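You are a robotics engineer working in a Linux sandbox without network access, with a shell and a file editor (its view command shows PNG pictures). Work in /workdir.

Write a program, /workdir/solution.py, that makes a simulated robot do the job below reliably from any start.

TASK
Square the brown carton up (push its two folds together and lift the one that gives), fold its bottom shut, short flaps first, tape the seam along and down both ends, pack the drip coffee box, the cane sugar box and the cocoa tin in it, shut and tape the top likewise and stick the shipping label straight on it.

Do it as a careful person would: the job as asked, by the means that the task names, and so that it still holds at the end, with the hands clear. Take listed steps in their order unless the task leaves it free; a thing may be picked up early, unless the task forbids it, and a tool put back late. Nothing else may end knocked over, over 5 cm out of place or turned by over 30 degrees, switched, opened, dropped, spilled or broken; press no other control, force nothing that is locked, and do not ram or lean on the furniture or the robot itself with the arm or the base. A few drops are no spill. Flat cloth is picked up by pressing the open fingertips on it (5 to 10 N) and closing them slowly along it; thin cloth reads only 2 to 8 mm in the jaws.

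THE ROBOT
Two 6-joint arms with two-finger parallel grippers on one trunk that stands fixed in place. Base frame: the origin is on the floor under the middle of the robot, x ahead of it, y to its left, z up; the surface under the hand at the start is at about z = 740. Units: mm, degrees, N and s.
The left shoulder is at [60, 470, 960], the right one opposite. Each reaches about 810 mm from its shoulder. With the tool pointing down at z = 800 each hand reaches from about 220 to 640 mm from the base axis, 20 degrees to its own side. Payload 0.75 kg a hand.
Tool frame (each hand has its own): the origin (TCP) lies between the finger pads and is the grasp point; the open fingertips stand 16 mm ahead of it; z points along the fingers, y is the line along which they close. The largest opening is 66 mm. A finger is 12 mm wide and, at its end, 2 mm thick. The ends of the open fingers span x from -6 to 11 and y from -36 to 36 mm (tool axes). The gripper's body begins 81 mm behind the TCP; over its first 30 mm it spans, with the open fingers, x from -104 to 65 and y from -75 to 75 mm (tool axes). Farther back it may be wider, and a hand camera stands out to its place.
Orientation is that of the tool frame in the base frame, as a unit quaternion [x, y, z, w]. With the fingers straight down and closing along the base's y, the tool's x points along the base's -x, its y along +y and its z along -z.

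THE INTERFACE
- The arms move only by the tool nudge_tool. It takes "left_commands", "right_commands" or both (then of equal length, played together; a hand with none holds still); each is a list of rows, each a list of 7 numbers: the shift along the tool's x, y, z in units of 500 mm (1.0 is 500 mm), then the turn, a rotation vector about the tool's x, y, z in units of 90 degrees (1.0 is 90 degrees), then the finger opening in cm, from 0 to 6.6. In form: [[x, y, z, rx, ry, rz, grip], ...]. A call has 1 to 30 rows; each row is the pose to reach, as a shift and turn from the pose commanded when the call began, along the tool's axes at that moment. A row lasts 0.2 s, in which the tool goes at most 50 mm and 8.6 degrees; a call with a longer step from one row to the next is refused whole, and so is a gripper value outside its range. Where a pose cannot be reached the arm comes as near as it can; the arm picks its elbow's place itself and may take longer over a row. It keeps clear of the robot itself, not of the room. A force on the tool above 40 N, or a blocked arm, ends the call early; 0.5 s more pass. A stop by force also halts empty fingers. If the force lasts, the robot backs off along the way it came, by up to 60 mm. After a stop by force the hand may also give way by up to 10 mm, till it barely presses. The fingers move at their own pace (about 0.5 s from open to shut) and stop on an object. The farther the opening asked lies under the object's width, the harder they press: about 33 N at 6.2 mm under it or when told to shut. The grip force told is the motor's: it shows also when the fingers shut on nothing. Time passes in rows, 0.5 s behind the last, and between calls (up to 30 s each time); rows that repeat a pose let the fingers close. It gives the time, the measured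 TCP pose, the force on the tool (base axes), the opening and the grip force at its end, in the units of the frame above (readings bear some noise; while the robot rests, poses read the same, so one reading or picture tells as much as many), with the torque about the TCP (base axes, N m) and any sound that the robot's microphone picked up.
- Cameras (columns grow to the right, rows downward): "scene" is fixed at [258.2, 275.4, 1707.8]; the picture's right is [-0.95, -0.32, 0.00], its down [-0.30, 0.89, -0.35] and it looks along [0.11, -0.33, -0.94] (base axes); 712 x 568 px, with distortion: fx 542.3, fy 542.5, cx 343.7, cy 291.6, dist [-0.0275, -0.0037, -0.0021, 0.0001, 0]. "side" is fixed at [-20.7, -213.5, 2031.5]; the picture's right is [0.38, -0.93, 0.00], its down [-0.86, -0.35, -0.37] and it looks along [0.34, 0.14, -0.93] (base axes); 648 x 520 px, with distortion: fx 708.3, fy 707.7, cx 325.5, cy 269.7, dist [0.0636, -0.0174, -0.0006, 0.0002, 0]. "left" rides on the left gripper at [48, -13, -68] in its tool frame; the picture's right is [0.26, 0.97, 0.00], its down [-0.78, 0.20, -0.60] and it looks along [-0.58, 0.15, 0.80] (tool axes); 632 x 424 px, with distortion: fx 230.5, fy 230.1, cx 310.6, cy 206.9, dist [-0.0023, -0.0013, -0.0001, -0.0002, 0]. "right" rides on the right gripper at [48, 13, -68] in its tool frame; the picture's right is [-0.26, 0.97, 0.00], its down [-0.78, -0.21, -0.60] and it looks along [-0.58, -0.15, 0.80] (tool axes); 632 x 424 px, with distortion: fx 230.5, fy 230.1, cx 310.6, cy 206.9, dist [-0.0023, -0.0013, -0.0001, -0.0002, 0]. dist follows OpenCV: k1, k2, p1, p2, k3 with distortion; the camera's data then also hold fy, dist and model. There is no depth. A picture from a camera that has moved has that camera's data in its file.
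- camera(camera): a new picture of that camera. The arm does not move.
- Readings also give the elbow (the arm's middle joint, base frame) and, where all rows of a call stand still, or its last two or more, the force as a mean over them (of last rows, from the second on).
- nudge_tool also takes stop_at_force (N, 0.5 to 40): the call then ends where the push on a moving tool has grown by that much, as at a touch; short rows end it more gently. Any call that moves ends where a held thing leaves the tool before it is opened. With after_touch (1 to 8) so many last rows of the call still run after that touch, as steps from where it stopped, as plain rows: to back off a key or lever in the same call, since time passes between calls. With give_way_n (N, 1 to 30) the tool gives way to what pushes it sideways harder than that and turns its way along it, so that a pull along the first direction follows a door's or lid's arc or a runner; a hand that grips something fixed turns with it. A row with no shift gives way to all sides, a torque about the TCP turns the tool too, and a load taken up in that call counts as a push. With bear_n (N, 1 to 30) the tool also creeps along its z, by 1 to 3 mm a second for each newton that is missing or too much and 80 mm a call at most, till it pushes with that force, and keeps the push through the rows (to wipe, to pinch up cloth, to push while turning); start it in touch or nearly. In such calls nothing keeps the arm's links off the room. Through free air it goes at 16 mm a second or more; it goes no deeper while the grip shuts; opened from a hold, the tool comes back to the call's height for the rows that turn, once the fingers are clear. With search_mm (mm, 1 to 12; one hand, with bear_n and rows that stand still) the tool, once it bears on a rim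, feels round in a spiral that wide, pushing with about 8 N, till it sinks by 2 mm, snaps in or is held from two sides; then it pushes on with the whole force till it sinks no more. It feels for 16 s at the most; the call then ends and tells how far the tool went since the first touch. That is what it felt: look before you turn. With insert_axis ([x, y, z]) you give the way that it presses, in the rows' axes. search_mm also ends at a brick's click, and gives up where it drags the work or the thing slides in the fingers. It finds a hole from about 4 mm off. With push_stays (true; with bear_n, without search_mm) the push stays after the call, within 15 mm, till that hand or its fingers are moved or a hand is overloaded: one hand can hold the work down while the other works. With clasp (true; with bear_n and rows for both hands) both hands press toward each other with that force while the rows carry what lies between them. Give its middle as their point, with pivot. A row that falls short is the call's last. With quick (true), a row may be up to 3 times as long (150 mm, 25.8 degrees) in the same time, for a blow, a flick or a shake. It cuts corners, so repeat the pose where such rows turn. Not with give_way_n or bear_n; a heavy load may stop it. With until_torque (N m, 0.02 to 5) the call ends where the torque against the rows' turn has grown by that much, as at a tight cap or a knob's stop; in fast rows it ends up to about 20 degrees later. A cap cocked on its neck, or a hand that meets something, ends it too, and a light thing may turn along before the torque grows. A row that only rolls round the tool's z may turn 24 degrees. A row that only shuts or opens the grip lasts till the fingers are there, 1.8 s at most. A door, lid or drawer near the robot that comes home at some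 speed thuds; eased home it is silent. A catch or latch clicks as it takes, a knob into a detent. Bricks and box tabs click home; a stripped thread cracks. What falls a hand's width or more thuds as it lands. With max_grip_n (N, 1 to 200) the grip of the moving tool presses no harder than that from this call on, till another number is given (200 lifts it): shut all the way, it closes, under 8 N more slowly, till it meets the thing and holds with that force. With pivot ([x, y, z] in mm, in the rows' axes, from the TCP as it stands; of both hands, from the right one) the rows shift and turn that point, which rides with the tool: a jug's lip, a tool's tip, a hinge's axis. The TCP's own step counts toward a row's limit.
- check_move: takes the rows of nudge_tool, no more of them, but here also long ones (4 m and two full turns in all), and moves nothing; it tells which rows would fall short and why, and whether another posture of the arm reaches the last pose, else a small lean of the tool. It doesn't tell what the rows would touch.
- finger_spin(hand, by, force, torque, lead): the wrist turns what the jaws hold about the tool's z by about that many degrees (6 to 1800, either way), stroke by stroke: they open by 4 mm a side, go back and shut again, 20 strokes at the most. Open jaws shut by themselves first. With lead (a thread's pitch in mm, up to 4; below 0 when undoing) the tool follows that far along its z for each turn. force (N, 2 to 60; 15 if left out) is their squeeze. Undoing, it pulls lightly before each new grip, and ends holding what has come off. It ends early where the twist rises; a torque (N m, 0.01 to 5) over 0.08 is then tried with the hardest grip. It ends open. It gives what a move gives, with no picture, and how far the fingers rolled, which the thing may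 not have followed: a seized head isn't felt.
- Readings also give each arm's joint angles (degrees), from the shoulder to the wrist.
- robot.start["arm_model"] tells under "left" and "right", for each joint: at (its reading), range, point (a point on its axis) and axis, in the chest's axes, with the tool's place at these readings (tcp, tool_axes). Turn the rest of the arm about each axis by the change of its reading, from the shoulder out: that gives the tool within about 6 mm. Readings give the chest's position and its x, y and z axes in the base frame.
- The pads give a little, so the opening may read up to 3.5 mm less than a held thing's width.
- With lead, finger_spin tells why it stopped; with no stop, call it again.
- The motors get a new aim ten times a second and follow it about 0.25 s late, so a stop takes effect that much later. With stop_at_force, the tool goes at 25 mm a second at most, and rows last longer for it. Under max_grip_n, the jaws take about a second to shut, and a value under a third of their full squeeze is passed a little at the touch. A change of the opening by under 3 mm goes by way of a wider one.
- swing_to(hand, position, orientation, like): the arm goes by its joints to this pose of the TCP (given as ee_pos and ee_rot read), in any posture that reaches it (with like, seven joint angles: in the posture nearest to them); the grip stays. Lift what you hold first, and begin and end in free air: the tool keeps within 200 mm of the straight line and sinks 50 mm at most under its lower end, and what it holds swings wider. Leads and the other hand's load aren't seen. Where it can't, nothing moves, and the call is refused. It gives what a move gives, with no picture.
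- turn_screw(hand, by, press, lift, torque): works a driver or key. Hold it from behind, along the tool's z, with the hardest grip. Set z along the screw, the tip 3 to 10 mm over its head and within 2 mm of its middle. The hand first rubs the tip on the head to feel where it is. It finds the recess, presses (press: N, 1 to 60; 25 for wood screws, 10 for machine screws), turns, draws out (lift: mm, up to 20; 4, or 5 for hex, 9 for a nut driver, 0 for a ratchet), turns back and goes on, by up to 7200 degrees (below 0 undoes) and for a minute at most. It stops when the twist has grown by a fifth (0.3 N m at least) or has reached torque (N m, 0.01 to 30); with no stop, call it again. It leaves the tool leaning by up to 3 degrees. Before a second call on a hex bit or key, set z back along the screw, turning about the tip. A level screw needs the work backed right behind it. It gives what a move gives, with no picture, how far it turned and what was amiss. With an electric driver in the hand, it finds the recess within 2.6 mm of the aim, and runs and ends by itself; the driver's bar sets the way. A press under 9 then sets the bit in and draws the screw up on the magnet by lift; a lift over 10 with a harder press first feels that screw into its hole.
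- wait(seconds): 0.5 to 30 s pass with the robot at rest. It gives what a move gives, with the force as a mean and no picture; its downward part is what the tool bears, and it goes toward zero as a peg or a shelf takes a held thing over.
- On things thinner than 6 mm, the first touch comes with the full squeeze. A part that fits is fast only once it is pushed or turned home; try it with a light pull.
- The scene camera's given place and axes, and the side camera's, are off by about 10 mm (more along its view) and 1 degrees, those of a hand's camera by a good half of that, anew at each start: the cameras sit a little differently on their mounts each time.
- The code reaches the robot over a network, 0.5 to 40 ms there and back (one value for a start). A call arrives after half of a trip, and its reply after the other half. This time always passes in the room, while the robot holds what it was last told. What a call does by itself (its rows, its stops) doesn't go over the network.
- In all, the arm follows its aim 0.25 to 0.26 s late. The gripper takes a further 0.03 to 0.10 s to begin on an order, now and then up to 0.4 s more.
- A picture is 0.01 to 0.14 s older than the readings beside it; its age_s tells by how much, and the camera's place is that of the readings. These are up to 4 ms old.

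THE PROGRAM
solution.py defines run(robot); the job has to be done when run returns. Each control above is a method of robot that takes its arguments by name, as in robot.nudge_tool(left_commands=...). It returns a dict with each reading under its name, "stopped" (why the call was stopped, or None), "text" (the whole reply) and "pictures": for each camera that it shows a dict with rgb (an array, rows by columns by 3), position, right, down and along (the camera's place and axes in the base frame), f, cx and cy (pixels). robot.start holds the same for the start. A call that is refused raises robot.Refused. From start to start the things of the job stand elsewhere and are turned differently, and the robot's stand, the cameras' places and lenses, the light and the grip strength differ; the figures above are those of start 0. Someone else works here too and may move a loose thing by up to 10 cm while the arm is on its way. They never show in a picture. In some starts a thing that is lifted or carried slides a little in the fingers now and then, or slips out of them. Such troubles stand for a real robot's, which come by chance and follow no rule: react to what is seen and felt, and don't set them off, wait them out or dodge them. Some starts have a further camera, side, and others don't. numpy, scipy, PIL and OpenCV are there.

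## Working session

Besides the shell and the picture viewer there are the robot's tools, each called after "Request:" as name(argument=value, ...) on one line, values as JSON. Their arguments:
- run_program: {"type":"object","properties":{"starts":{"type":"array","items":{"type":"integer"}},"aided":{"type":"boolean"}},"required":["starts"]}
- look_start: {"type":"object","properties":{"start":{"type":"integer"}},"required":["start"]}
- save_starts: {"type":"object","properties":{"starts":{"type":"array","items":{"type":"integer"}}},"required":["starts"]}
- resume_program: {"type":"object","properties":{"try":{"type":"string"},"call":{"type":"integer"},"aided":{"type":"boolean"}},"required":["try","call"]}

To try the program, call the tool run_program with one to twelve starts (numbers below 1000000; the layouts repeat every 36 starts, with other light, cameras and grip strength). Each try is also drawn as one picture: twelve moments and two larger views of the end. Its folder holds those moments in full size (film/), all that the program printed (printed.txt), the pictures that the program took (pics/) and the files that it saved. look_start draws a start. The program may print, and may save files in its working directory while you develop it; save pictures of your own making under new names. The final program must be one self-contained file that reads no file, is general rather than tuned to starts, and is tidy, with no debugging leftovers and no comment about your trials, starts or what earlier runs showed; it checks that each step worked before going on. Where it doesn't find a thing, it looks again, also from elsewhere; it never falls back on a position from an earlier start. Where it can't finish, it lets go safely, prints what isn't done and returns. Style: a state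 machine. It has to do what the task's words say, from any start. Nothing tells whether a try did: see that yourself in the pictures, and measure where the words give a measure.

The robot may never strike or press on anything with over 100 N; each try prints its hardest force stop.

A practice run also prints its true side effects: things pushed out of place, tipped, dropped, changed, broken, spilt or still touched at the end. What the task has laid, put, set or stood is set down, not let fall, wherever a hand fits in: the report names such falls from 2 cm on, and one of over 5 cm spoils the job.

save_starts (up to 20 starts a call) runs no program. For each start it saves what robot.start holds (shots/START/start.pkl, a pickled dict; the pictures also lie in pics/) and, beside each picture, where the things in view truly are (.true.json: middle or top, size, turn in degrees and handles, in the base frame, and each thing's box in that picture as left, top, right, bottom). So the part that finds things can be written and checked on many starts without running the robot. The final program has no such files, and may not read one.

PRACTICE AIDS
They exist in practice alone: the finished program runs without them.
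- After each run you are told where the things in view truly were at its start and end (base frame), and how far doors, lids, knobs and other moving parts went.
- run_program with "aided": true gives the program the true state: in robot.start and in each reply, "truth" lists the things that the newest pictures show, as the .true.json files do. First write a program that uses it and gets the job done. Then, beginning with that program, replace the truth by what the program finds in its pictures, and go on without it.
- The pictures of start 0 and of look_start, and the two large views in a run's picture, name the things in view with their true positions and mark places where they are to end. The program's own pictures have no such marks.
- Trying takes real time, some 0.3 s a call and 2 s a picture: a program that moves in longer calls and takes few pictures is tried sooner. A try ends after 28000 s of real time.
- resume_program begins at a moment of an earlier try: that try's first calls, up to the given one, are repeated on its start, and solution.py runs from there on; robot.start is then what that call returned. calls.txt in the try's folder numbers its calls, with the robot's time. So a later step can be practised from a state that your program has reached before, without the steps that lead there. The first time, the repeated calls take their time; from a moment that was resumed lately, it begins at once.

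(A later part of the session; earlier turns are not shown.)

```bash
cd /workdir; for f in s1 s2 plan s3 s4; do echo "#### $f"; cat dev/$f.py; done
```

```text
#### s1
def toggle(b,f=22):
    pr,pl=geom(b); L,R=b.L,b.R; u=unit((pr-pl)*V(1,1,0)); hd=math.degrees(math.atan2(u[1],u[0]))
    z=land(b,list(SH),[(pl-12*u)[:2],(pr+22*u)[:2]],[pitched(hd,68),pitched(hd+180,58)])
    b.play(L.to(V(*L.P[:2],z['left']-3)),R.to(V(*R.P[:2],z['right']+3)))
    b.play(L.by(6*u,n=3),R.by(-24*u,step=6))
    b.play(L.line(F=f*u),R.line(F=-f*u)); b.show('full',end=''); cstate(b)
    b.by('right',(0,0,24),step=4); b.show('',end=''); cstate(b)
    return u,hd,z
def overbend(b,u,hd,z,top=135,amax=35):
    L,R=b.L,b.R; L.tip=R.tip=V(-5,0,16); th0=ang(b)
    H=L.P*V(1,1,0)+u*211+Z*(z['left']+3.5-1)
    def pose(th,al,pl,pr,f):
        ca,sa=cs(al); cb,sb=cs(th-al); A=H+210*(-u*ca+Z*sa); B=H+150*(u*cb+Z*sb); d=unit(B-A); e=1+3*min(th,90)/90
        return way(L,A-e*d,pitched(hd,pl),F=f*d),way(R,B+e*d,pitched(hd+180,pr),F=-f*d)
    I=np.interp
    ths=np.arange(th0+4,top+1,4.); path=[pose(t,I(t,[50,top],[0,amax]),I(t,[15,60,top],[68,45,15]),I(t,[30,top],[58,30]),I(t,[10,25,45,90,135],[17,12,10,5,4])) for t in ths]
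    for i in range(0,len(path),5):
        b.play(*map(list,zip(*path[i:i+5]))); b.show('%.0f'%ths[i:i+5][-1],end=''); cstate(b)
    b.wait(5)
    ths=np.arange(top-4,89,-4.); path=[pose(t,I(t,[94,top],[0,amax]),I(t,[100,top],[42,15]),30,I(t,[90,135],[0,4])) for t in ths]
    for i in range(0,len(path),6):
        b.play(*map(list,zip(*path[i:i+6]))); b.show('%.0f'%ths[i:i+6][-1],end=''); cstate(b)
    b.play(L.by(-40*u+25*Z,F=(0,0,0),step=10),R.by(50*u,F=(0,0,0),step=10)); cstate(b,'free')
def tube(b):
    """centre of the carton and axes: u along the front wall to the right, w toward the bottom flaps"""
    T=b.T; p=V(*T['brown carton back wall']['pivot']); q=V(*T['brown carton left wall']['pivot']); u=unit(p-q)
    a=V(*T['brown carton left wall']['axis']); c=V(*T['brown carton left wall']['centre'])+u*106.7
    return c,u,unit(a)
def clasp(b,c,u,r0,p0=30,f=7):
    L,R=b.L,b.R; L.tip=R.tip=V(0,0,16); hd=math.degrees(math.atan2(u[1],u[0]))
    RL,RR=pitched(hd,p0,r0),pitched(hd+180,p0,-r0)
    b.play(L.to(c-u*150,RL,g=66),R.to(c+u*150,RR,g=66))
    b.play(L.to(c-u*110,step=12),R.to(c+u*110,step=12)); b.play(L.line(F=f*u),R.line(F=-f*u)); b.show('clasp',end=''); cstate(b)
def carry(b,keys,f=7):
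    """keys: (centre, heading, roll, pitch)"""
    L,R=b.L,b.R; P=[]
    for a,e in zip(keys,keys[1:]):
        n=math.ceil(max(np.linalg.norm(e[0]-a[0])/20,*[abs(e[k]-a[k])/5 for k in(1,2,3)],1))
        for k in range(1,n+1):
            c,hd,r,p=[x+(y-x)*k/n for x,y in zip(a,e)]; u=V(*cs(hd),0); tilt=p*math.cos(math.radians(r))
            P.append((way(L,c-110*u,pitched(hd,0,r)@rot(Y,tilt),F=f*u),way(R,c+110*u,pitched(hd+180,0,-r)@rot(Y,tilt),F=-f*u)))
    b.play(*map(list,zip(*P))); b.show('carry',end=''); cstate(b)
def letgo(b,u):
    L,R=b.L,b.R; b.play(L.line(F=(0,0,0))+L.by(-35*u,F=(0,0,0),step=12),R.line(F=(0,0,0))+R.by(35*u,F=(0,0,0),step=12)); cstate(b,'free')
#### s2
def frame(b):
    """centre, u (along the long walls), v (front to back), w (toward the bottom flaps)"""
    T=b.T; p=V(*T['brown carton back wall']['pivot']); q=V(*T['brown carton left wall']['pivot']); u=unit(p-q)
    w=unit(V(*T['brown carton left wall']['axis'])); v=unit(q-V(*T['brown carton left wall']['centre'])-1.75*u)
    return (p+q)/2-75*v,u,v,w
def head(u): return math.degrees(math.atan2(u[1],u[0]))
def clasp2(b,c,hd,r0,p0,f,g,ro=0,e=108):
    L,R=b.L,b.R; L.tip=R.tip=V(0,0,16); u=V(*cs(hd),0); tilt=p0*math.cos(math.radians(r0))
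    RL,RR=pitched(hd,0,r0)@rot(Y,tilt),pitched(hd+180,0,-r0)@rot(Y,tilt)@rot(Z,ro)
    b.play(L.to(c-u*150,RL,g=g),R.to(c+u*150,RR,g=g))
    b.play(L.to(c-u*e,step=12),R.to(c+u*e,step=12)); b.play(L.line(F=f*u),R.line(F=-f*u)); b.show('clasp',end=''); cstate(b)
def carry2(b,keys,f,ro=0,e=108):
    L,R=b.L,b.R; P=[]
    for a,z in zip(keys,keys[1:]):
        n=math.ceil(max(np.linalg.norm(z[0]-a[0])/20,*[abs(z[k]-a[k])/5 for k in(1,2,3)],1))
        for k in range(1,n+1):
            c,hd,r,p=[x+(y-x)*k/n for x,y in zip(a,z)]; u=V(*cs(hd),0); tilt=p*math.cos(math.radians(r))
            P.append((way(L,c-e*u,pitched(hd,0,r)@rot(Y,tilt),F=f*u),way(R,c+e*u,pitched(hd+180,0,-r)@rot(Y,tilt)@rot(Z,ro),F=-f*u)))
    b.play(*map(list,zip(*P))); b.show('carry',end=''); cstate(b)
I=np.interp
def shortflaps(b,c,u,zh,reps,r=50,g=66):
    L,R=b.L,b.R; L.tip=R.tip=V(0,0,16); hd=head(u)
    def pose(th,off=0,f=3):
        co,si=cs(th); p=I(th,[0,90,140,165],[30,45,66,85]); out=[]
        for a,sg,h,ro in((L,-1,hd,-180),(R,1,hd+180,180)):
            n=sg*u*co+Z*si; P=c*V(1,1,0)+sg*u*(106.7-r*si)+Z*(zh+r*co)+n*(4+off)
            out.append(way(a,P,pitched(h,p,ro),g,-f*n))
        return out
    s=pose(0,40,0)
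    b.play(L.by(-u*20)+L.line(*s[0],frm=(L.p-u*20,L.R,L.g,L.F)),R.by(u*20)+R.line(*s[1],frm=(R.p+u*20,R.R,R.g,R.F)))
    s=pose(0,3,0); b.play(L.line(*s[0],step=12),R.line(*s[1],step=12)); b.show('at',end=''); cstate(b)
    th=0
    for top,dwell in reps:
        b.play(*map(list,zip(*[pose(t,0,min(4,t/15)) for t in np.linspace(th+5,top,int((top-th)/7))]))); b.show('%.0f'%top,end=''); cstate(b)
        if th==0: b.look('side')
        for k in range(0,dwell,30): b.wait(min(30,dwell-k))
        cstate(b,'held %d'%dwell); th=60
        b.play(*map(list,zip(*[pose(t,0,0) for t in np.arange(top-10,th-1,-10)]))); cstate(b,'free'); b.wait(10); cstate(b,'10s')
    b.play(L.by(50*Z-30*u),R.by(50*Z+30*u)); cstate(b,'free')
def longflaps(b,c,u,zh,r=55,press=10):
    L,R=b.L,b.R; L.tip=R.tip=V(0,0,16); hd=head(u); v=-np.cross(Z,u); c=c*V(1,1,0)+zh*Z
    def pose(th,off=0,f=3):
        co,si=cs(th); out=[]
        for a,sg,h,ro in((L,1,hd,-180),(R,-1,hd+180,180)):
            n=sg*v*co+Z*si; P=c+sg*v*(76.7-r*si)+Z*r*co+n*(4+off)+sg*u*I(th,[20,80],[10,-18])
            out.append(way(a,P,pitched(h+I(th,[0,60],[5,0]),38,ro),0,-f*n))
        return out
    s=pose(0,25,0); up=[(x[0]+Z*35,*x[1:]) for x in s]
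    b.play(L.line(*up[0]),R.line(*up[1])); b.play(L.line(*s[0]),R.line(*s[1])); b.show('at',end=''); cstate(b)
    s=pose(0,8,0); b.play(L.line(*s[0],step=12),R.line(*s[1],step=12)); b.show('at',end=''); cstate(b)
    ths=list(np.arange(7.5,91,7.5))
    for i in range(0,len(ths),3):
        b.play(*map(list,zip(*[pose(t,I(t,[0,30],[8,0]),min(4,t/10)) for t in ths[i:i+3]]))); b.show('%.0f'%ths[i:i+3][-1],end=''); cstate(b)
    b.play(right=R.line(F=-8*Z)); b.look('side'); b.wait(3); cstate(b)
    b.play(L.to(c+v*55+Z*75-u*20,F=(0,0,0))); cstate(b,'left off')
    b.play(L.to(c+v*28+Z*75-u*55,g=66)); b.play(L.to(c+v*28+Z*40-u*55,step=12)); b.play(L.to(c+Z*5-u*55,step=8)); b.play(L.line(F=-press*Z)); b.show('hold',end=''); cstate(b)
    b.play(right=R.by(50*Z+40*u,F=(0,0,0))); b.show('hold',end=''); cstate(b)
#### plan
HAND=np.array([[0,0,16],[0,36,16],[0,-36,16],[0,75,-90],[0,-75,-90],[-104,0,-100],[65,0,-85],[0,0,-200]],float)
def dense(path,deg=8,mm=40):
    out=[path[0][:2]]
    for a,e in zip(path,path[1:]):
        n=math.ceil(max(np.linalg.norm(e[0]-a[0])/mm,np.linalg.norm(rvec(a[1].T@e[1]))/deg,1e-3))
        out+=[(a[0]+(e[0]-a[0])*k/n,slerp(a[1],e[1],k/n)) for k in range(1,n+1)]
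    return out
def room(h,path,q):
    """least distance (degrees, or 2 mm of reach) from a limit along a path begun in posture q"""
    m=30.
    for p,R in dense(path):
        d=LU+LF-np.linalg.norm(p-LT*R[:,2]-SH[h])
        if d<2: return -100+d
        P=p+HAND[3:]@R.T; m=min(m,np.maximum(P[:,0]-195,P[:,2]-852).min()/2,(P[:,2].min()-742)/2)
        n=ik(h,p,R,q); m=min(m,d/2,(n-LO).min(),(HI-n).min(),45-abs(n-q).max()); q=n
    return m
def posture(h,paths,now=None):
    """the path and the first posture with the most room; earlier paths are preferred"""
    best=(-999,paths[0],None)
    for i,path in enumerate(paths):
        for q in iks(h,*path[0][:2]):
            m=min(room(h,path,q),14)-i*.5-(0 if now is None else abs(q-now).max()/200)
            if m>best[0]: best=(m,path,q)
    if best[0]<0: print('NO ROOM',h,best[0],best[2])
    if best[2] is None: raise RuntimeError(f'out of reach {h} {paths[0][0][0]}')
    return best[1],best[2]
def clear(b,h,q0,q1):
    for t in np.linspace(0,1,25)[1:-1]:
        p,R=fk(h,q0+(q1-q0)*t); P=p+HAND@R.T
        if P[:,2].min()<min(845,fk(h,q0)[0][2]-30,fk(h,q1)[0][2]-30): b.why=('low',t,P[P[:,2].argmin()]); return False
        for c,hd,size,top in getattr(b,'things',[]):
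            Q=(P-c)@rot(Z,hd)
            if ((abs(Q[:,0])<size[0]+12)&(abs(Q[:,1])<size[1]+12)&(P[:,2]<top+12)).any(): b.why=('thing',t,P[0]); return False
    return True
def joints(b,h,q):
    a=b.arm[h]; a.dir=np.sign(q-a.q); a.q=q; a.p,a.R=fk(h,q); a.F=np.zeros(3); qc=a.command(q,a.F); a.cmd=fk(h,qc)
    return b.took(b.r.swing_to(hand=h,position=list(map(float,a.cmd[0])),orientation=list(map(float,Rot.from_matrix(a.cmd[1]).as_quat())),like=list(map(float,np.insert(qc,2,0)))))
def travel(b,h,q):
    a=b.arm[h]
    if not (abs(q-a.q).max()<70 and clear(b,h,a.q,q)):
        up=lambda w:np.r_[25,-12,88,w[3:]]
        for via in ([np.r_[up(q)[:3],(q+a.q)[3:]/2]],[up(a.q),up(q)]):
            s=[a.q,*via,q]
            if all(clear(b,h,x,y) for x,y in zip(s,s[1:])): break
        else: print('NOT CLEAR',h,b.why,a.q,q)
        for x in via: joints(b,h,x)
    joints(b,h,q)
def enter(b,left=None,right=None):
    """choose among the paths offered for each hand, and bring the hand to its beginning"""
    out=[]
    for h,paths in(('left',left),('right',right)):
        if paths is None: continue
        path,q=posture(h,paths,b.arm[h].q); travel(b,h,q); out.append(path)
    return out
#### s3
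def arc(a,c,n,half,zh,r,heading,pitch,roll,ths,f=0,off=0):
    """waypoints of a tip on the outer face of the flap that lies toward n from the middle c"""
    out=[]
    for th,f,off in np.broadcast(ths,f,off):
        co,si=cs(th); m=n*co+Z*si; P=c*V(1,1,0)+n*(half-r*si)+Z*(zh+r*co)+m*(3+off)
        out.append(way(a,P,pitched(heading(th,P),pitch(th),roll),0,-f*m))
    return out
def raised(w,d): return (w[0]+d,*w[1:])
def inplane(h): return lambda t,P:head(P-SH[h])
def trace(b,l,r,i,j): return b.play(b.L.line(*l[i],step=15)+l[i+1:j],b.R.line(*r[i],step=15)+r[i+1:j])
def clasp_path(a,keys,f,r0,e=108):
    """keys: (centre, heading, turn, pitch)"""
    P=[]; s=-SG[a.h]
    for y,z in zip(keys,keys[1:]):
        n=math.ceil(max(np.linalg.norm(z[0]-y[0])/20,*[abs(z[k]-y[k])/5 for k in(1,2,3)],1))
        for k in range(len(P)>0,n+1):
            c,hd,r,p=[x+(w-x)*k/n for x,w in zip(y,z)]; u=s*V(*cs(hd),0); co=cs(s*r+r0)[0]
            P.append(way(a,c-e*u,pitched(head(u),0,s*r+r0)@rot(Y,p*co/max(co*co,.5)),66,f*u))
    u0,u1=(unit(P[k][3]) for k in(0,-1)); free=lambda w,d:(w[0]+d,w[1],66,np.zeros(3))
    return [free(P[0],-30*u0+70*Z),free(P[0],-28*u0),free(P[0],0),*P,free(P[-1],0),free(P[-1],-25*u1),free(P[-1],-35*u1+200*Z)]
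def spare(h,path): return max([room(h,path,q) for q in iks(h,*path[0][:2])]+[-999])
def turnover(b,options,f=15):
    """options: (keys, rolls the left hand may begin with, rolls for the right)"""
    L,R=b.L,b.R; L.tip=R.tip=V(0,0,16); best=-1e9
    for keys,*rolls in options:
        c=[max(((spare(a.h,p),r0,p) for r0 in rs for p in[clasp_path(a,keys,f,r0)]),key=lambda x:x[0]) for a,rs in zip((L,R),rolls)]
        m=min(c[0][0],c[1][0]); print('cross',[(round(x[0]),x[1]) for x in c])
        if m>best: best,paths=m,[[x[2]] for x in c]
    l,r=enter(b,*paths); n=len(l)
    for i in range(4): trace(b,l,r,i,i+1)
    b.show('clasp',end=''); cstate(b)
    for i in range(4,n-3,10): trace(b,l,r,i,min(i+10,n-3)); b.show('carry',end=''); cstate(b)
    for i in range(n-3,n): trace(b,l,r,i,i+1)
    cstate(b,'free')
def pose(b,c,H):
    if DRY: return c,V(*cs(H),0)
    b.look('scene'); b.wait(.5); side(b); b.wait(.5); c,u,v,w=frame(b); assert abs(w[2])>.95; v=v*np.sign(np.cross(u,v)[2]); hd=(head(u)+head(v)-90)/2; print(c,head(u),head(v)-90)
    return c,V(*cs(hd),0)

def side(b):
    if 'side' in b.r.start.get('pictures',{}) or getattr(b,'has_side',False): b.look('side')
    else: b.look('scene')
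#### s4
class Box:
    def __init__(s,c,u,rim): s.c=V(c[0],c[1],rim); s.u=u; s.v=np.cross(Z,u)
    def at(s,u,v,z): return s.c+u*s.u+v*s.v+z*Z
def hand(a,P,tip,hd,pitch,roll,g,F=(0,0,0)):
    """pose with the tool's point tip at P; hd None: in the arm's own plane"""
    p=P
    for _ in range(3):
        R=pitched(head(p-SH[a.h]) if hd is None else hd,pitch,roll); p=P-R@tip
    return p,R,g,np.asarray(F,float)
def ends(b,B):
    return (b.L,-1,None),(b.R,1,head(B.u)+180-12)
def run2(b,l,r,i,j,tag=''):
    b.play(l and b.L.line(*l[i],step=15)+l[i+1:j],r and b.R.line(*r[i],step=15)+r[i+1:j]); b.show(tag,end=''); cstate(b)
def shut(b,B,top=114,r=48,p=31,th0=0,v0=44):
    P=[]
    for a,e,hd in ends(b,B):
        alt=[]
        for flip in(0,180):
            k=-1 if flip else 1; mid=V(0,0,16); a.tip=mid; out=-e*B.v
            def short(th,off=0):
                co,si=cs(th); m=e*B.u*co+Z*si
                return hand(a,B.at(e*(106.7-r*si),0,r*co)+m*(3+off),mid,hd,I(th,[-30,0,90,114],[22,28,40,48]),flip,40,-m*min(4,(th-th0)/20)*(off==0))
            def fork(u,bi,zi,th,rr,pitch,fi,fo):
                """inner tip at (bi,zi), outer tip on the long flap"""
                co,si=cs(th); bo,zo=76.7-rr*si+2*co,3.5+rr*co+2*si; db,dn=bo-bi,(zo-zi)/cs(pitch)[0]
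                return hand(a,B.at(e*u,-e*(bi+bo)/2,(zi+zo)/2),mid,hd,pitch,flip+math.degrees(math.atan2(dn,db)),np.clip(math.hypot(db,dn)-3,0,66),-fi*Z-fo*out)
            def inner(u,z,ro,fi=0,fo=0,v=25): return hand(a,B.at(e*u,-e*v,z),V(0,-k*34,16),hd,p,flip+ro,66,-fi*Z-fo*out)
            def keys(K): return [fork(*(V(*x)+(V(*y)-V(*x))*t)) for x,y in zip(K,K[1:]) for t in(1/3,2/3,1)]
            w=[raised(short(th0,35),70*Z),short(th0,35),short(th0,3)]+[short(t) for t in np.linspace(th0+5,top,14)]      #0..16
            w+=[short(t,1) for t in(100,90,75,60)]+[hand(a,B.at(e*140,0,50),mid,hd,p,flip,66)]                #17..21
            w+=[inner(150,50,10,v=v0),inner(70,45,10,v=v0-2),inner(70,20,10,v=v0/2+14),inner(70,-3,15,2,v0>50)]                           #22..25
            w+=[inner(70,-3,x,I(x,[30,78],[2,3.5]),I(x,[30,50,78],[0,2.8,3.6])) for x in np.linspace(21,78,11)]   #26..36
            w+=keys([(53,25,-3,38,64,p,4,3.6),(56,22,-3,52,60,p,5,3.3),(58,18,-3,66,58,p,5,3)])                #37..42
            w+=[inner(70,-3,88,2,2),inner(100,20,85),inner(150,55,60),inner(150,110,0)]                        #43..46
            def long(th,off=0):
                co,si=cs(th); m=out*co+Z*si; rr=I(th,[30,90],[58,48])
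                return hand(a,B.at(e*25,-e*(76.7-rr*si),3.5+rr*co)+m*(3+off),mid,hd,52,flip,0,-m*I(th,[25,60,90],[1,5.5,8])*(off==0))
            w+=[raised(long(25,25),50*Z),long(25,18)]+[long(t) for t in np.linspace(25,90,14)]+[long(90,20),long(90,70)]   #47,48,49..62,63,64
            alt.append(w)
        P.append(alt)
    l,r=enter(b,*P)
    for i,j,t in((0,1,''),(1,2,''),(2,3,'at'),(3,17,'short')): run2(b,l,r,i,j,t)
    b.wait(4)
    for i,j,t in((17,21,'back'),(21,22,''),(22,23,''),(23,24,'over'),(24,26,'down'),(26,31,'roll'),(31,37,'roll'),(37,40,'pinch'),(40,43,'pinch')): run2(b,l,r,i,j,t)
    b.wait(8)
    for i in range(43,49): run2(b,l,r,i,i+1,'out')
    for i,j in((49,53),(53,58),(58,63)): run2(b,l,r,i,j,'long')
    b.wait(8); run2(b,l,r,63,65,'free'); b.play(right=b.R.by(40*Z+100*B.u))
def straddle(b,B,f=10):
    a=b.L; k=lambda z,F=0:hand(a,B.at(-40,0,z),V(0,0,16),None,45,0,66,-F*Z)
    for w in(k(75),k(35,2),k(6,f)): b.play(a.line(*w,step=8)); b.show('hold',end=''); cstate(b)
```

```bash
cd /workdir; for f in s5 s6 s7 e14 e15 e16 e17 e18 e19 e20 e21 e22; do echo "#### $f"; cat dev/$f.py; done
```

```text
#### s5
GRIP=V(-197,36,0); GUNW=V(-130,45,0)
def gunaxes(t,psi):
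    co,si=cs(psi); gx=-t*co-Z*si; gy=-t*si+Z*co; return np.column_stack([gx,gy,np.cross(gx,gy)])
def seam_path(B,down=55):
    """roller centre, lean, outward normal"""
    t=-B.u; e=108.5; r=12; P=[]
    at=lambda s,h:B.c+t*s+Z*(h+5.2)
    for h in np.linspace(-down,0,6): P.append((at(-e-r,h),118,-t))
    for a in(22,45,68): co,si=cs(a); P.append((at(-e-r*co,r*si),118,-t*co+Z*si))
    for s in np.linspace(-e,e,19): P.append((at(s,r),I(s,[-e,-20,e-10],[118,105,42]),Z))
    for a in(22,45,68): co,si=cs(a); P.append((at(e+r*si,r*co),42,t*si+Z*co))
    for h in np.linspace(0,-down,6): P.append((at(e+r,h),42,t))
    return P
def held(p,G,gin,F=(0,0,0)): return p+G@gin[0],G@gin[1],0,np.asarray(F,float)
def gun_true(b,guess):
    g=b.now['red tape gun']; c=V(*g['centre']); h=V(*g['handles'][0])
    def res(x):
        R=Rot.from_rotvec(x).as_matrix()@guess
        return np.r_[c+R@V(-93.3,-17.2,0)-h,100*(R[:,2]@guess[:,1])]
    R=Rot.from_rotvec(least_squares(res,np.zeros(3)).x).as_matrix()@guess
    return c+R@V(141.5,-50.5,0),R
def gunin(b,gin,tag=''):
    if DRY or 'red tape gun' not in b.now: return gin
    p,R=b.pose('right'); o,G=gun_true(b,R@pitched(0,90,180).T); new=G.T@(p-o),G.T@R
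    print('  gun',tag,'roller',o,'tcp in gun',new[0],'turn',rvec(new[1]@pitched(0,90,180).T),b.last['right_finger_gap'],[ (n,t) for n,t in b.now.items() if 'tape' in n and 'gun' not in n]); return new
def hold_gun(a,gin): a.tip=-gin[1].T@gin[0]; a.load=(gin[1].T@(GUNW-gin[0]),3.5)
def gun_lift(o,G,gin,roll=72):
    w=[held(o,G,gin)]; G=rot(Z,90); o=V(545,-470,o[2])-G@GRIP; e=V(-108,113,-29)
    for r in np.linspace(0,roll,11): A=G@rot(X,-r); w.append(held(o+G@e-A@e+Z*(2+r/30),A,gin))
    w.append(raised(w[-1],V(10,0,60)))
    w.append((V(520,-470,1060),pitched(0,0,0),0,np.zeros(3)))
    return w
def gshow(b,tag):
    if DRY: return
    b.look('right'); b.wait(.5); g=b.now.get('red tape gun')
    if not g: print('  no gun'); return
    p,R=b.pose('right'); c=R.T@(V(*g['centre'])-p); h=R.T@(V(*g['handles'][0])-p); d=c-h
    print('  ',tag,'h',h,'pivot %.1f'%math.degrees(math.atan2(d[2],d[0])),'inplane %.1f'%math.degrees(math.asin(d[1]/np.linalg.norm(d))),b.last['right_finger_gap'],b.last['right_gripper_force'])
def pick_gun(b):
    g=b.T['red tape gun']; G=rot(Z,g['yaw']); o=V(*g['centre'])+G@V(141.5,-50.5,0); a=b.R; a.tip=V(0,0,16)
    gin=(GRIP+V(0,0,-10),rot(Z,4.5)@pitched(0,90,180)); w=gun_lift(o,G,gin); op=lambda k,d:(k[0]+d*Z,k[1],44,k[3])
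    r,=enter(b,right=[[op(w[0],130),op(w[0],40),op(w[0],10)]+w])
    for i in range(3): b.play(right=a.line(*r[i],step=15))
    b.play(right=a.line(*op(w[0],-11),step=5)); z=b.at('right')[2]; print('table at',z)
    w=gun_lift(o+Z*(0 if DRY else z-740),G,gin); r=r[:3]+w
    b.play(right=a.line(*op(w[0],0),n=3))
    b.play(right=a.line(g=0,n=5)); b.play(right=a.line(*r[4],step=15)); run2(b,None,r,5,15,'rolled'); hold_gun(a,gin)
    for i in(15,16): run2(b,None,r,i,i+1,'lift')
    gshow(b,'lift')
    gunin(b,gin); return (GRIP+V(0,0,-3),gin[1]),w

class Roller:
    """the gun's roller in the seam's plane: along, height, lean, push along, push down"""
    def __init__(s,b,B,gin):
        s.b,s.B,s.gin0,s.t=b,B,gin,-B.u; s.top=B.c+5.5*Z; s.gap=b.last['right_finger_gap']; s.side=-1; s.off=np.zeros(3); s.key=None; s.slope=0; s.trim=0; s.update()
    def update(s):
        x=max(0,s.b.last['right_finger_gap']-s.gap-.1); s.pry=s.side*(3*x+min(2.5,5*max(0,x-.15)))
        s.gin=s.gin0[0],rot(Z,s.pry)@s.gin0[1]; hold_gun(s.b.R,s.gin)
    @property
    def at(s):
        d=s.b.at('right')+s.off-s.top
        return V(d@s.t,d[2])
    def true(s):
        p,R=s.b.pose('right'); o,G=gun_true(s.b,R@pitched(0,90,180).T); o=o-s.top
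        return o@s.t,o[2],o@s.B.v,math.degrees(math.atan2(-G[2,0],-G[:,0]@s.t))
    def go(s,tag,*K,n=2,step=10):
        b=s.b; a=b.R; P=[]; b.heard=[]
        for y in K:
            x=V(*(y if s.key is None else s.key)); y=V(*y); s.key=y; m=max(n,math.ceil(max(np.hypot(*(y-x)[:2])/step,abs(y[2]-x[2])/4)))
            for k in range(1,m+1): al,h,psi,fs,fz=x+(y-x)*k/m; P.append(held(s.top-s.off+s.t*al+Z*h-s.B.v*(s.slope*cs(psi)[0]+s.trim),gunaxes(s.t,psi),s.gin,fs*s.t-fz*Z))
        b.play(right=a.line(*P[0],step=12)+P[1:]); s.update(); s.trim=np.clip(.7*s.trim+.3*(b.at('right')-a.P)@s.B.v,-10,10)
        if DRY: b.show(tag)
        elif 'red tape gun' in b.now:
            print(b.n,tag,'true %.0f %.0f v %.0f psi %.0f'%s.true(),'est %.0f %.0f'%tuple(s.at),'want',*np.round(s.key).astype(int),'M %.2f'%(V(*b.last['right_ft_torque'])@s.B.v),'pry %.1f'%s.pry,*b.heard)
        return b.heard
    def fix(s,axis,value):
        d=s.at[axis]-value; s.off=s.off-(s.t,Z)[axis]*d; return d
    def settle(s,axis,key):
        for _ in range(6):
            s.go('settle',key)
            if abs(s.fix(axis,key[axis]))<2: return True
    def run(s,along,psi,f):
        for _ in range(3):
            s.go('run',(along,12,psi,.5,f))
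            if s.at[0]>along-8: return s.fix(1,12)
            s.key=(*s.at,psi,0,f); s.go('climb',(s.at[0],24,psi,0,0),(s.at[0]+16,24,psi,0,0),(s.at[0]+16,12,psi,0,f))
        raise RuntimeError('stuck')
    def follow(s,axis,sense,keys):
        """roll on till the surface falls away; how far it fell"""
        fell=0
        for key,armed in keys:
            s.go('roll',key); d=max(0,sense*s.fix(axis,key[axis]))
            if armed and(d>3.5 or d+fell>5): return d+fell
            fell=d if d>1.2 else 0
        return 6
def tape(b,B,gin,p0=145,p1=28,fw=4,ft=5):
    a=b.R; e=120.5; h0=-56; r=Roller(b,B,gin); rise=lambda d:math.sqrt(144-max(0,12-d)**2); v=[]
    for key in((-e-5,45,p0,0,0),):
        r.go('hover',key); b.look('left'); b.wait(.5); v.append(0 if DRY else r.true()[2]-(b.at('right')-r.top)@B.v)
    r.off=r.off+B.v*(v[0]+2); print('lateral',v)
    r.go('before',(-e-35,30,p0,0,0),(-e-35,h0,p0,0,0),step=20); r.go('near',(-e-12,h0,p0,0,0)); r.settle(0,(-e,h0,p0,2.5,0))
    d=r.follow(0,1,[((-e,h,p0,4,-.7),h>-28) for h in range(h0,40,8)])
    r.fix(0,-e+d); r.fix(1,rise(d)); r.key=(*r.at,*r.key[2:])
    r.go('upright',(-110,19,p0,0,0),(-106,19,122,0,0),(-97,19,100,0,0)); r.settle(1,(-97,12,98,.5,4.5)); b.look('left')
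    for s in(-83,-65,-42,-20): r.run(s,90,ft)
    L=b.L; mid=V(0,0,16); hd=head(B.u)-58
    b.play(L.line(*hand(L,B.at(-55,0,40),mid,None,45,0,66),step=12)); cstate(b,'left off')
    b.play(L.line(*hand(L,B.at(-70,90,60),mid,None,58,0,0))); b.play(L.line(*hand(L,B.at(-60,90,60),mid,hd,45,0,0))); b.play(L.line(*hand(L,B.at(0,62,25),mid,hd,32,0,0))); b.play(L.line(*hand(L,B.at(0,62,6),mid,hd,32,0,0,-10*Z),step=6)); b.show('pin',end=''); cstate(b); b.look('left')
    for s,psi in((5,76),(30,60),(55,44),(78,p1)): r.run(s,psi,ft)
    d=r.follow(1,-1,[((s,12,p1,1,ft),s>85) for s in range(84,150,6)])
    r.fix(1,12-d); r.fix(0,108.5+rise(d)); r.key=(*r.at,*r.key[2:])
    r.go('round',(e+5,4,p1,0,1),(e+5,-4,p1,0,0)); r.side=1; r.update(); r.settle(0,(e,-9,p1,-3,0))
    for h in(-9,-20,-32,-44,-56): r.go('down',(e,h,p1,-fw,.5)); r.fix(0,e)
    for psi in range(p1+6,60,6):
        if 'snap' in r.go('cut',(e,h,psi,-4,0)): break
    else:
        r.go('span',(e+5,h,p1,0,0),(e+5,h-24,p1,0,0)); h-=24
        for psi in range(p1+6,60,6):
            if 'snap' in r.go('cut',(e,h,psi,-2,0)): break
    r.go('away',(e+40,h,psi,0,0)); r.go('away',(e+50,70,70,0,0),step=20)
    b.play(L.by(60*Z,F=(0,0,0),g=66)); cstate(b)
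def put_gun(b,w):
    a=b.R; b.play(right=a.line(a.p+V(150,-350,0),pitched(30,0,0))); w=w[::-1]; b.play(right=a.line(*w[0])); run2(b,None,w,1,2,'down'); a.load=None; a.tip=V(0,0,16)
    run2(b,None,w,2,13,'laid'); run2(b,None,w,13,14,'back'); b.play(right=a.line(g=44,n=4)); b.play(right=a.by(130*Z))
#### s6
def splay(b,B,top=-55,r=56):
    P=[]; mid=V(0,0,16)
    for a,e,hd in ends(b,B):
        alt=[]; a.tip=mid
        for flip in(0,180):
            def on(n,half,th,pitch,off=0):
                co,si=cs(th); m=n*co+Z*si
                return hand(a,B.c+n*(half-r*si)+Z*r*co-m*(4+off),mid,hd,pitch,flip,0,m*min(3.5,-th/8)*(off==0))
            w=[]
            for n,half,pitch in((-e*B.v,76.7,lambda t:62),(e*B.u,106.7,lambda t:I(t,[top,0],[58,72]))):
                k=lambda t,off=0:on(n,half,t,pitch(t),off)
                w+=[raised(k(0,18),55*Z),k(0,18)]+[k(t) for t in np.linspace(0,top,9)]+[k(top/2,3),k(-5,12),raised(k(-5,12),70*Z)]
            alt.append(w)
        P.append(alt)
    l,r=enter(b,*P)
    for o in(0,14):
        for i,j,t in((0,1,''),(1,3,'at'),(3,7,'half'),(7,11,'out')): run2(b,l,r,o+i,o+j,t)
        b.wait(3); run2(b,l,r,o+11,o+14,'free')
    b.play(right=b.R.by(30*Z+140*B.u))
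GOODS={'drip coffee box':V(105,52,42),'cane sugar box':V(108,42,30),'cocoa tin':V(54,54,40)}
class Rect:
    def __init__(s,c,yaw,half): s.c=V(c[0],c[1],0); s.yaw=yaw; s.half=V(*half[:2]); s.R=rot(Z,yaw)
    def dist(s,P):
        d=abs(((P-s.c)@s.R)[...,:2])-s.half
        return np.linalg.norm(np.maximum(d,0),axis=-1)+np.minimum(d.max(-1),0)
    def rim(s): return s.c+np.array([[i*s.half[0],j*s.half[1],0] for i in(-1,-.5,0,.5,1) for j in(-1,0,1)])@s.R.T
    def gap(s,o): return min(s.dist(o.rim()).min(),o.dist(s.rim()).min())
def spare_room(r,C,H,others):
    """how much room a good at r leaves for the work at C, and has for the fingers"""
    u=V(*cs(H),0); lane=Rect(C-90*u,H,(190,85)); flaps=min(Rect(C,H,h).dist(r.c) for h in((150,75),(105,110)))
    return min(r.gap(lane)-10,flaps-125,585-np.linalg.norm((r.c-SH['left'])[:2]),*[r.gap(o)-25 for o in others])
def rects(b,but=None):
    return [Rect(t['centre'],t['yaw'],V(*t['size'])/2+(15 if n=='label feeder' else 0)) for n,t in b.T.items() if n!=but and(n in GOODS or n=='label feeder')]
def park(b,C,H):
    for name in sorted(GOODS,key=lambda n:-b.T[n]['centre'][1]):
        t=b.T[name]; half=GOODS[name]/2; others=rects(b,name)
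        if spare_room(Rect(t['centre'],t['yaw'],half),C,H,[])>0: continue
        c=[Rect((x,y),yaw,half) for x in range(330,580,20) for y in range(210,400,20) for yaw in(-90,-45,0)]
        r=max(c,key=lambda r:min(spare_room(r,C,H,others),425-r.rim()[:,1].max(),r.rim()[:,0].min()-295,12)+(r.c[1]-r.c[0]*.3)/100)
        print('park',name,t['centre'],r.c,r.yaw,spare_room(r,C,H,others))
        carry(b,name,r.c+740*Z,r.yaw,(85,70,55,42),870,0,r.c*0); b.T[name]=dict(t,centre=list(r.c),yaw=r.yaw)
def carry(b,name,Q0,hd,pitches,over,off,slide,depth=14):
    a=b.L; t=b.T[name]; c=V(*t['centre']); size=GOODS[name]; a.tip=mid=V(0,0,16); tin='tin' in name
    top=c*V(1,1,0)+Z*(740+size[2]); own=head(top-SH['left']); w=size[1]; g=min(66,w+20); alt=[]
    for pitch in pitches:
      for yaw in([own,own+40,own-40] if tin else sorted((t['yaw'],t['yaw']+180),key=lambda y:abs((y-own+180)%360-180))):
        k=lambda P,y,g,F=0,dp=0:hand(a,P,mid,y,pitch-dp,0,g,-F*Z); P=top-depth*Z+off*V(*cs(yaw),0); Q=Q0+off*V(*cs(hd),0)+Z*(size[2]-depth); U=Q-slide
        up=lambda P,y,g:k(P*V(1,1,0)+Z*(over+size[2]-depth),y,g,0,I(pitch,[55,70],[0,14]))
        alt.append([k(P+120*Z,yaw,g,0,12),k(P+35*Z,yaw,g),k(P,yaw,g),k(P,yaw,0),k(P+20*Z,yaw,0),up(P,yaw,0),up(U,hd,0),k(U+85*Z,hd,0),k(U+14*Z,hd,0),k(Q+10*Z,hd,0),k(Q-2*Z,hd,0,1),k(Q-2*Z,hd,w+10),k(Q+18*Z,hd,w+10),k(U+85*Z,hd,w+10),up(U,hd,w+10)])
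    l,=enter(b,alt)
    for i in range(len(l)):
        b.play(a.line(*l[i],step=12 if i in(2,8,9,10) else 25,n=4 if i in(3,11) else 1))
        if i in(10,11): b.show(str(i),'l',end=''); print(b.last['left_finger_gap'],b.now.get(name,{}).get('centre'),b.now.get(name,{}).get('tilt'),end=''); cstate(b)
def pack(b,B,name,u,floor,pitch,off=0):
    carry(b,name,B.at(u,0,floor-B.c[2]),head(B.u),[pitch],942,off,B.u*(8 if u>0 else -14))
#### s7
def lab(b,tag,*cams):
    for c in cams: b.look(c)
    if cams: b.wait(.5)
    t=b.now.get('shipping label',{}); b.show(tag,end=''); print(' g',b.last['left_finger_gap'],t.get('centre'),t.get('yaw'),t.get('tilt'),t.get('foot_top_z'),*b.heard); b.heard=[]
def pick_label(b,B,p=20):
    a=b.L; a.tip=mid=V(0,0,16); t=b.T['shipping label']; c=V(*t['centre']); hd=t['yaw']+90; d=V(*cs(hd),0); n=np.cross(Z,d); alt=[]
    for ro in(90,-90):
        k=lambda s,z,g,v=0,pp=p:hand(a,c+d*(s-50)+Z*z+n*v,mid,hd,pp,ro,g)
        alt.append([k(-30,70,0),k(45,20,0,-47,28),k(45,-14,0,-47,28),k(45,20,0,-47,28),k(-30,30,0),k(-25,0,30),k(15,0,30),k(15,0,0),k(14,12,0),k(8,30,0),k(-10,60,0),k(-60,90,0),hand(a,B.at(-44,40,75),mid,head(B.u),25,ro,0)])
    l,=enter(b,alt); l=l[:-1]; go=lambda w,**k:b.play(a.line(*w,**k))
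    go(l[0]); go(l[1]); go(l[2],step=5); dz=0 if DRY else b.at('left')[2]-817; print('dz',dz); l=[raised(w,dz*Z) for w in l]
    for w in l[3:6]: go(w,step=15)
    go(l[6],step=8); lab(b,'in','left'); go(l[7],n=5); lab(b,'shut')
    for w in l[8:]: go(w,step=6 if w is not l[-1] else 15); lab(b,'lift','left' if w is l[9] else 'side')
    return 90 if l[0][1][2,1]*pitched(hd,p,90)[2,1]>0 else -90
#### e14
def run(robot):
    b=Bot(robot)
    try:
        u,hd,z=toggle(b)
        if ang(b)<6: return
        overbend(b,u,hd,z,135,40); side(b); b.wait(1); cstate(b)
        c,u,vv,w=frame(b); hd=head(u); print(c,u,vv,w)
        c2=V(390,-55,866.5); H=-56; b.things=[(c,hd,(125,127),895)]; b.play(b.L.by(-30*u+60*Z),b.R.by(30*u+60*Z))
        turnover(b,[(c+10*Z,hd,0,30),(c+105*Z,hd,0,10),((c+c2)/2*V(1,1,0)+915*Z,(hd+H)/2,-45,0),(c2+50*Z,H,-90,5),(c2-Z,H,-90,10)])
        c,u=pose(b,c2,H); b.things=[(c,head(u),(108,78),993)]
        shut(b,Box(c,u,913)); c,u=pose(b,c2,H); straddle(b,Box(c,u,913)); c,u=pose(b,c2,H)
        assert DRY or min(b.T[f'brown carton {s} bottom flap']['now'] for s in('front','back'))>80
        B=Box(c,u,912); b.things=[(B.c,head(u),(108,78),925)]
        gin=pick_gun(b); S=seam_path(B); a=b.R
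        p,psi,n=S[0]; b.play(right=a.line(*held(p+n*40,gunaxes(-B.u,psi),gin))); gshow(b,'before'); gin=gunin(b,gin,'before'); hold_gun(a,gin)
        W=[held(p,gunaxes(-B.u,psi),gin,-n*(2+3*n[2])) for p,psi,n in S]
        b.play(right=a.line(*W[0][:3],step=8)); b.show('at wall',end=''); cstate(b); b.play(right=a.line(*W[0],n=4)); b.wait(1.5); b.show('press',end=''); cstate(b); gshow(b,'press'); gunin(b,gin)
        if not DRY and b.last['right_finger_gap']<5: return
        for i,j in((1,6),(6,10),(10,16)):
            run2(b,None,W,i,j,'tape'); b.look('left'); side(b); b.wait(.5); gunin(b,gin)
    finally: finish(b)
#### e15
def run(robot):
    b=resume(robot,'033_start12',111)
    try:
        B=Box(V(368,-63,0),V(*cs(-54),0),912); a=b.R
        for k in range(3):
            b.play(right=a.line(a.p+B.u*30+Z*15,F=(0,0,0),step=8)); b.show('away'); b.look('side'); b.look('scene'); b.look('left'); gshow(b,'')
    finally: finish(b)
#### e16
def run(robot):
    b=resume(robot,'033_start120',68)
    try:
        c2=V(368,-63,866.5); H=-54; b.things=[]
        for a in(b.L,b.R): joints(b,a.h,a.q.copy())
        c,u=pose(b,c2,H); cstate(b); straddle(b,Box(c,u,913),7); c,u=pose(b,c2,H)
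        assert DRY or min(b.T[f'brown carton {s} bottom flap']['now'] for s in('front','back'))>80
        B=Box(c,u,913); b.things=[(B.c,head(u),(108,78),925)]
        print(b.T['red tape gun']); gin,w=pick_gun(b); tape(b,B,gin); put_gun(b,w); b.look('right'); b.wait(.5); print(b.T['red tape gun'])
        c,u=pose(b,c2,H); hd=head(u); c3=V(385,-70,795)
        rs=(-160,-135,-45,-20,0,20,45,135,160,180); turnover(b,[([(c,hd,0,15),(c+55*Z,-65,0,10),(c3*V(1,1,0)+921*Z,-65,k,10),(c3-Z,-56,k,25)],rs,rs) for k in(180,-180)]); b.look('scene'); side(b); b.wait(.5); cstate(b)
    finally: finish(b)
#### e17
def flip(b,c,u):
    hd=head(u); c3=V(375,-15,795); rs=(-160,-135,-45,-20,0,20,45,135,160,180)
    turnover(b,[([(c,hd,0,p),(c*V(.5,.5,0)+c3*V(.5,.5,0)+921*Z,-65,0,10),(c3*V(1,1,0)+921*Z,-65,k,10),(c3-Z,-56,k,25)],rs,rs) for k in(180,-180) for p in(15,28)])
    return c3
def run(robot):
    b=resume(robot,'044_start120',162)
    try:
        c2=V(364,-60,866.5); H=-56; b.things=[(c2,H,(108,78),925)]
        for a in(b.L,b.R): joints(b,a.h,a.q.copy())
        c3=flip(b,c2,V(*cs(H),0)); c,u=pose(b,c3,H); cstate(b); assert c[2]<800
        b.things=[(c,head(u),(108,78),925)]; splay(b,Box(c,u,845)); c,u=pose(b,c3,H); B=Box(c,u,845)
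        for n in('drip coffee box','cane sugar box','cocoa tin'): print(b.T[n])
        pack(b,B,'drip coffee box',-42,747,85,28); pack(b,B,'cane sugar box',-42,789,85,28); pack(b,B,'cocoa tin',55,747,70); b.look('left'); pose(b,c3,H)
    finally: finish(b)
#### e18
def flip(b,c,u,c3):
    hd=head(u); rs=(-160,-135,-45,-20,0,20,45,135,160,180)
    turnover(b,[([(c,hd,0,p),(c*V(.5,.5,0)+c3*V(.5,.5,0)+921*Z,-65,0,10),(c3*V(1,1,0)+921*Z,-65,k,10),(c3-Z,-56,k,25)],rs,rs) for k in(180,-180) for p in(15,28)])
def run(robot):
    b=resume(robot,'044_start120',162)
    try:
        c2=V(364,-60,866.5); c3=V(375,-15,795); H=-56; b.things=[(c2,H,(108,78),925)]
        for a in(b.L,b.R): joints(b,a.h,a.q.copy())
        park(b,c3,H)
        flip(b,c2,V(*cs(H),0),c3); c,u=pose(b,c3,H); cstate(b); assert c[2]<800
        b.things=[(c,head(u),(108,78),925)]; splay(b,Box(c,u,845)); c,u=pose(b,c3,H); B=Box(c,u,845); b.things=[(c,head(u),(150,110),915)]
        pack(b,B,'drip coffee box',-42,747,85,28); pack(b,B,'cane sugar box',-42,789,85,28); pack(b,B,'cocoa tin',55,747,70); b.look('left'); c,u=pose(b,c3,H)
        shut(b,Box(c,u,845),104,th0=-30,v0=48); c,u=pose(b,c3,H); straddle(b,Box(c,u,845),7); c,u=pose(b,c3,H)
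        assert DRY or min(b.T[f'brown carton {s} top flap']['now'] for s in('front','back'))>80
    finally: finish(b)
#### e19
def run(robot):
    b=resume(robot,'046_start120',306)
    try:
        c3=V(375,-15,795); H=-56
        for a in(b.L,b.R): joints(b,a.h,a.q.copy())
        c,u=V(377.6,-6.3,792),V(*cs(-54.2),0); b.things=[(c,head(u),(150,110),915)]
        shut(b,Box(c,u,839),104,th0=-30,v0=68); c,u=pose(b,c3,H); straddle(b,Box(c,u,839),7); c,u=pose(b,c3,H)
        if not DRY and min(b.T[f'brown carton {s} top flap']['now'] for s in('front','back'))<80: return
        B=Box(c,u,839); b.things=[(B.c,head(u),(108,78),855)]
        gin,w=pick_gun(b); tape(b,B,gin); put_gun(b,w); c,u=pose(b,c3,H); b.look('left'); cstate(b)
    finally: finish(b)
#### e20
def run(robot):
    b=resume(robot,'047_start120',348)
    try:
        c3=V(375,-15,795); H=-56
        B=Box(V(380.5,-4.6,792),V(*cs(-51.5),0),839); b.things=[(B.c,-51.5,(108,78),855)]
        gin,w=pick_gun(b); tape(b,B,gin); put_gun(b,w); c,u=pose(b,c3,H); cstate(b)
        a=b.L; mid=V(0,0,16)
        for P,hd,p in((B.at(-90,0,90),None,55),(V(430,258,880),0,50),(V(480,330,860),-70,40)):
            enter(b,[[hand(a,P,mid,hd,p,0,66)]]); b.play(a.line(g=66,n=3)); b.look('left'); b.things=[]
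        print(b.T['shipping label'],b.T['label feeder'])
    finally: finish(b)
#### e21
def run(robot):
    b=resume(robot,'048_start120',438)
    try:
        B=Box(V(379.4,-3.5,792),V(*cs(-52),0),845); b.things=[(B.c,-52,(108,78),855)]; b.heard=[]
        ro=pick_label(b,B); a=b.L; r=b.R; r.tip=mid=V(0,0,16); hd=head(B.u)
        k=lambda u,z,g=0,p=25:hand(a,B.at(u,40,z),mid,hd,p,ro,g); kr=lambda u,z,F=0,v=40:hand(r,B.at(u,v,z),mid,None,55,0,0,-F*Z)
        enter(b,right=[[kr(60,70,v=-70)]]); b.play(right=r.line(g=66,n=3))
        b.play(a.line(*k(-44,75))); lab(b,'over','right','left')
        b.play(a.line(*k(-40,35),step=8)); lab(b,'near','right'); b.play(a.line(*k(-38,14),step=5)); lab(b,'low','right')
        b.play(right=r.line(*kr(25,30))); b.play(right=r.line(*kr(25,1,4),step=6)); lab(b,'pressed')
        b.play(right=r.line(*kr(5,1,4),step=5)); b.play(a.line(g=14,n=4)); lab(b,'open','left')
        b.play(a.line(*k(-75,12,14),step=5)); lab(b,'out','left'); b.play(a.line(*k(-120,70,66,25))); lab(b,'away','left')
    finally: finish(b)
#### e22
def run(robot):
    b=Bot(robot); rng=np.random.default_rng(start_no())
    try:
        for h in SH: joints(b,h,V(5,-25,100,0,50,0))
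        b.look('scene'); side(b); b.wait(.5); T=b.T
        p=V(*T['brown carton back wall']['pivot']); q=V(*T['brown carton left wall']['pivot']); c=(p+q)/2+unit(q-p)*75; print(T)
        for h in SH:
            a=b.arm[h]; n=0; own=head(c-SH[h])
            while n<15:
                R=pitched(own+rng.uniform(-50,50),rng.uniform(25,95),rng.choice([0,0,45,-45,90,-90,150,-150])+rng.uniform(-10,10))
                cam=c+rng.normal(0,25,3)*V(1,1,0)-R@unit(V(-.33,.08*-SG[h],.94))*rng.uniform(270,400); p=cam-R@V(48,13*SG[h],-68)
                Q=[q for q in iks(h,p,R) if (q>LO+8).all() and (q<HI-8).all() and abs(q[3])<110]
                P=p+HAND@R.T
                if not Q or P[:,2].min()<885 or P[:,0].max()>570: continue
                try: travel(b,h,Q[rng.integers(len(Q))])
                except robot.Refused as e: print('refused',e); continue
                b.wait(.5); b.look(h); n+=1
            travel(b,h,V(5,-25,100,0,50,0))
    finally: finish(b)
```

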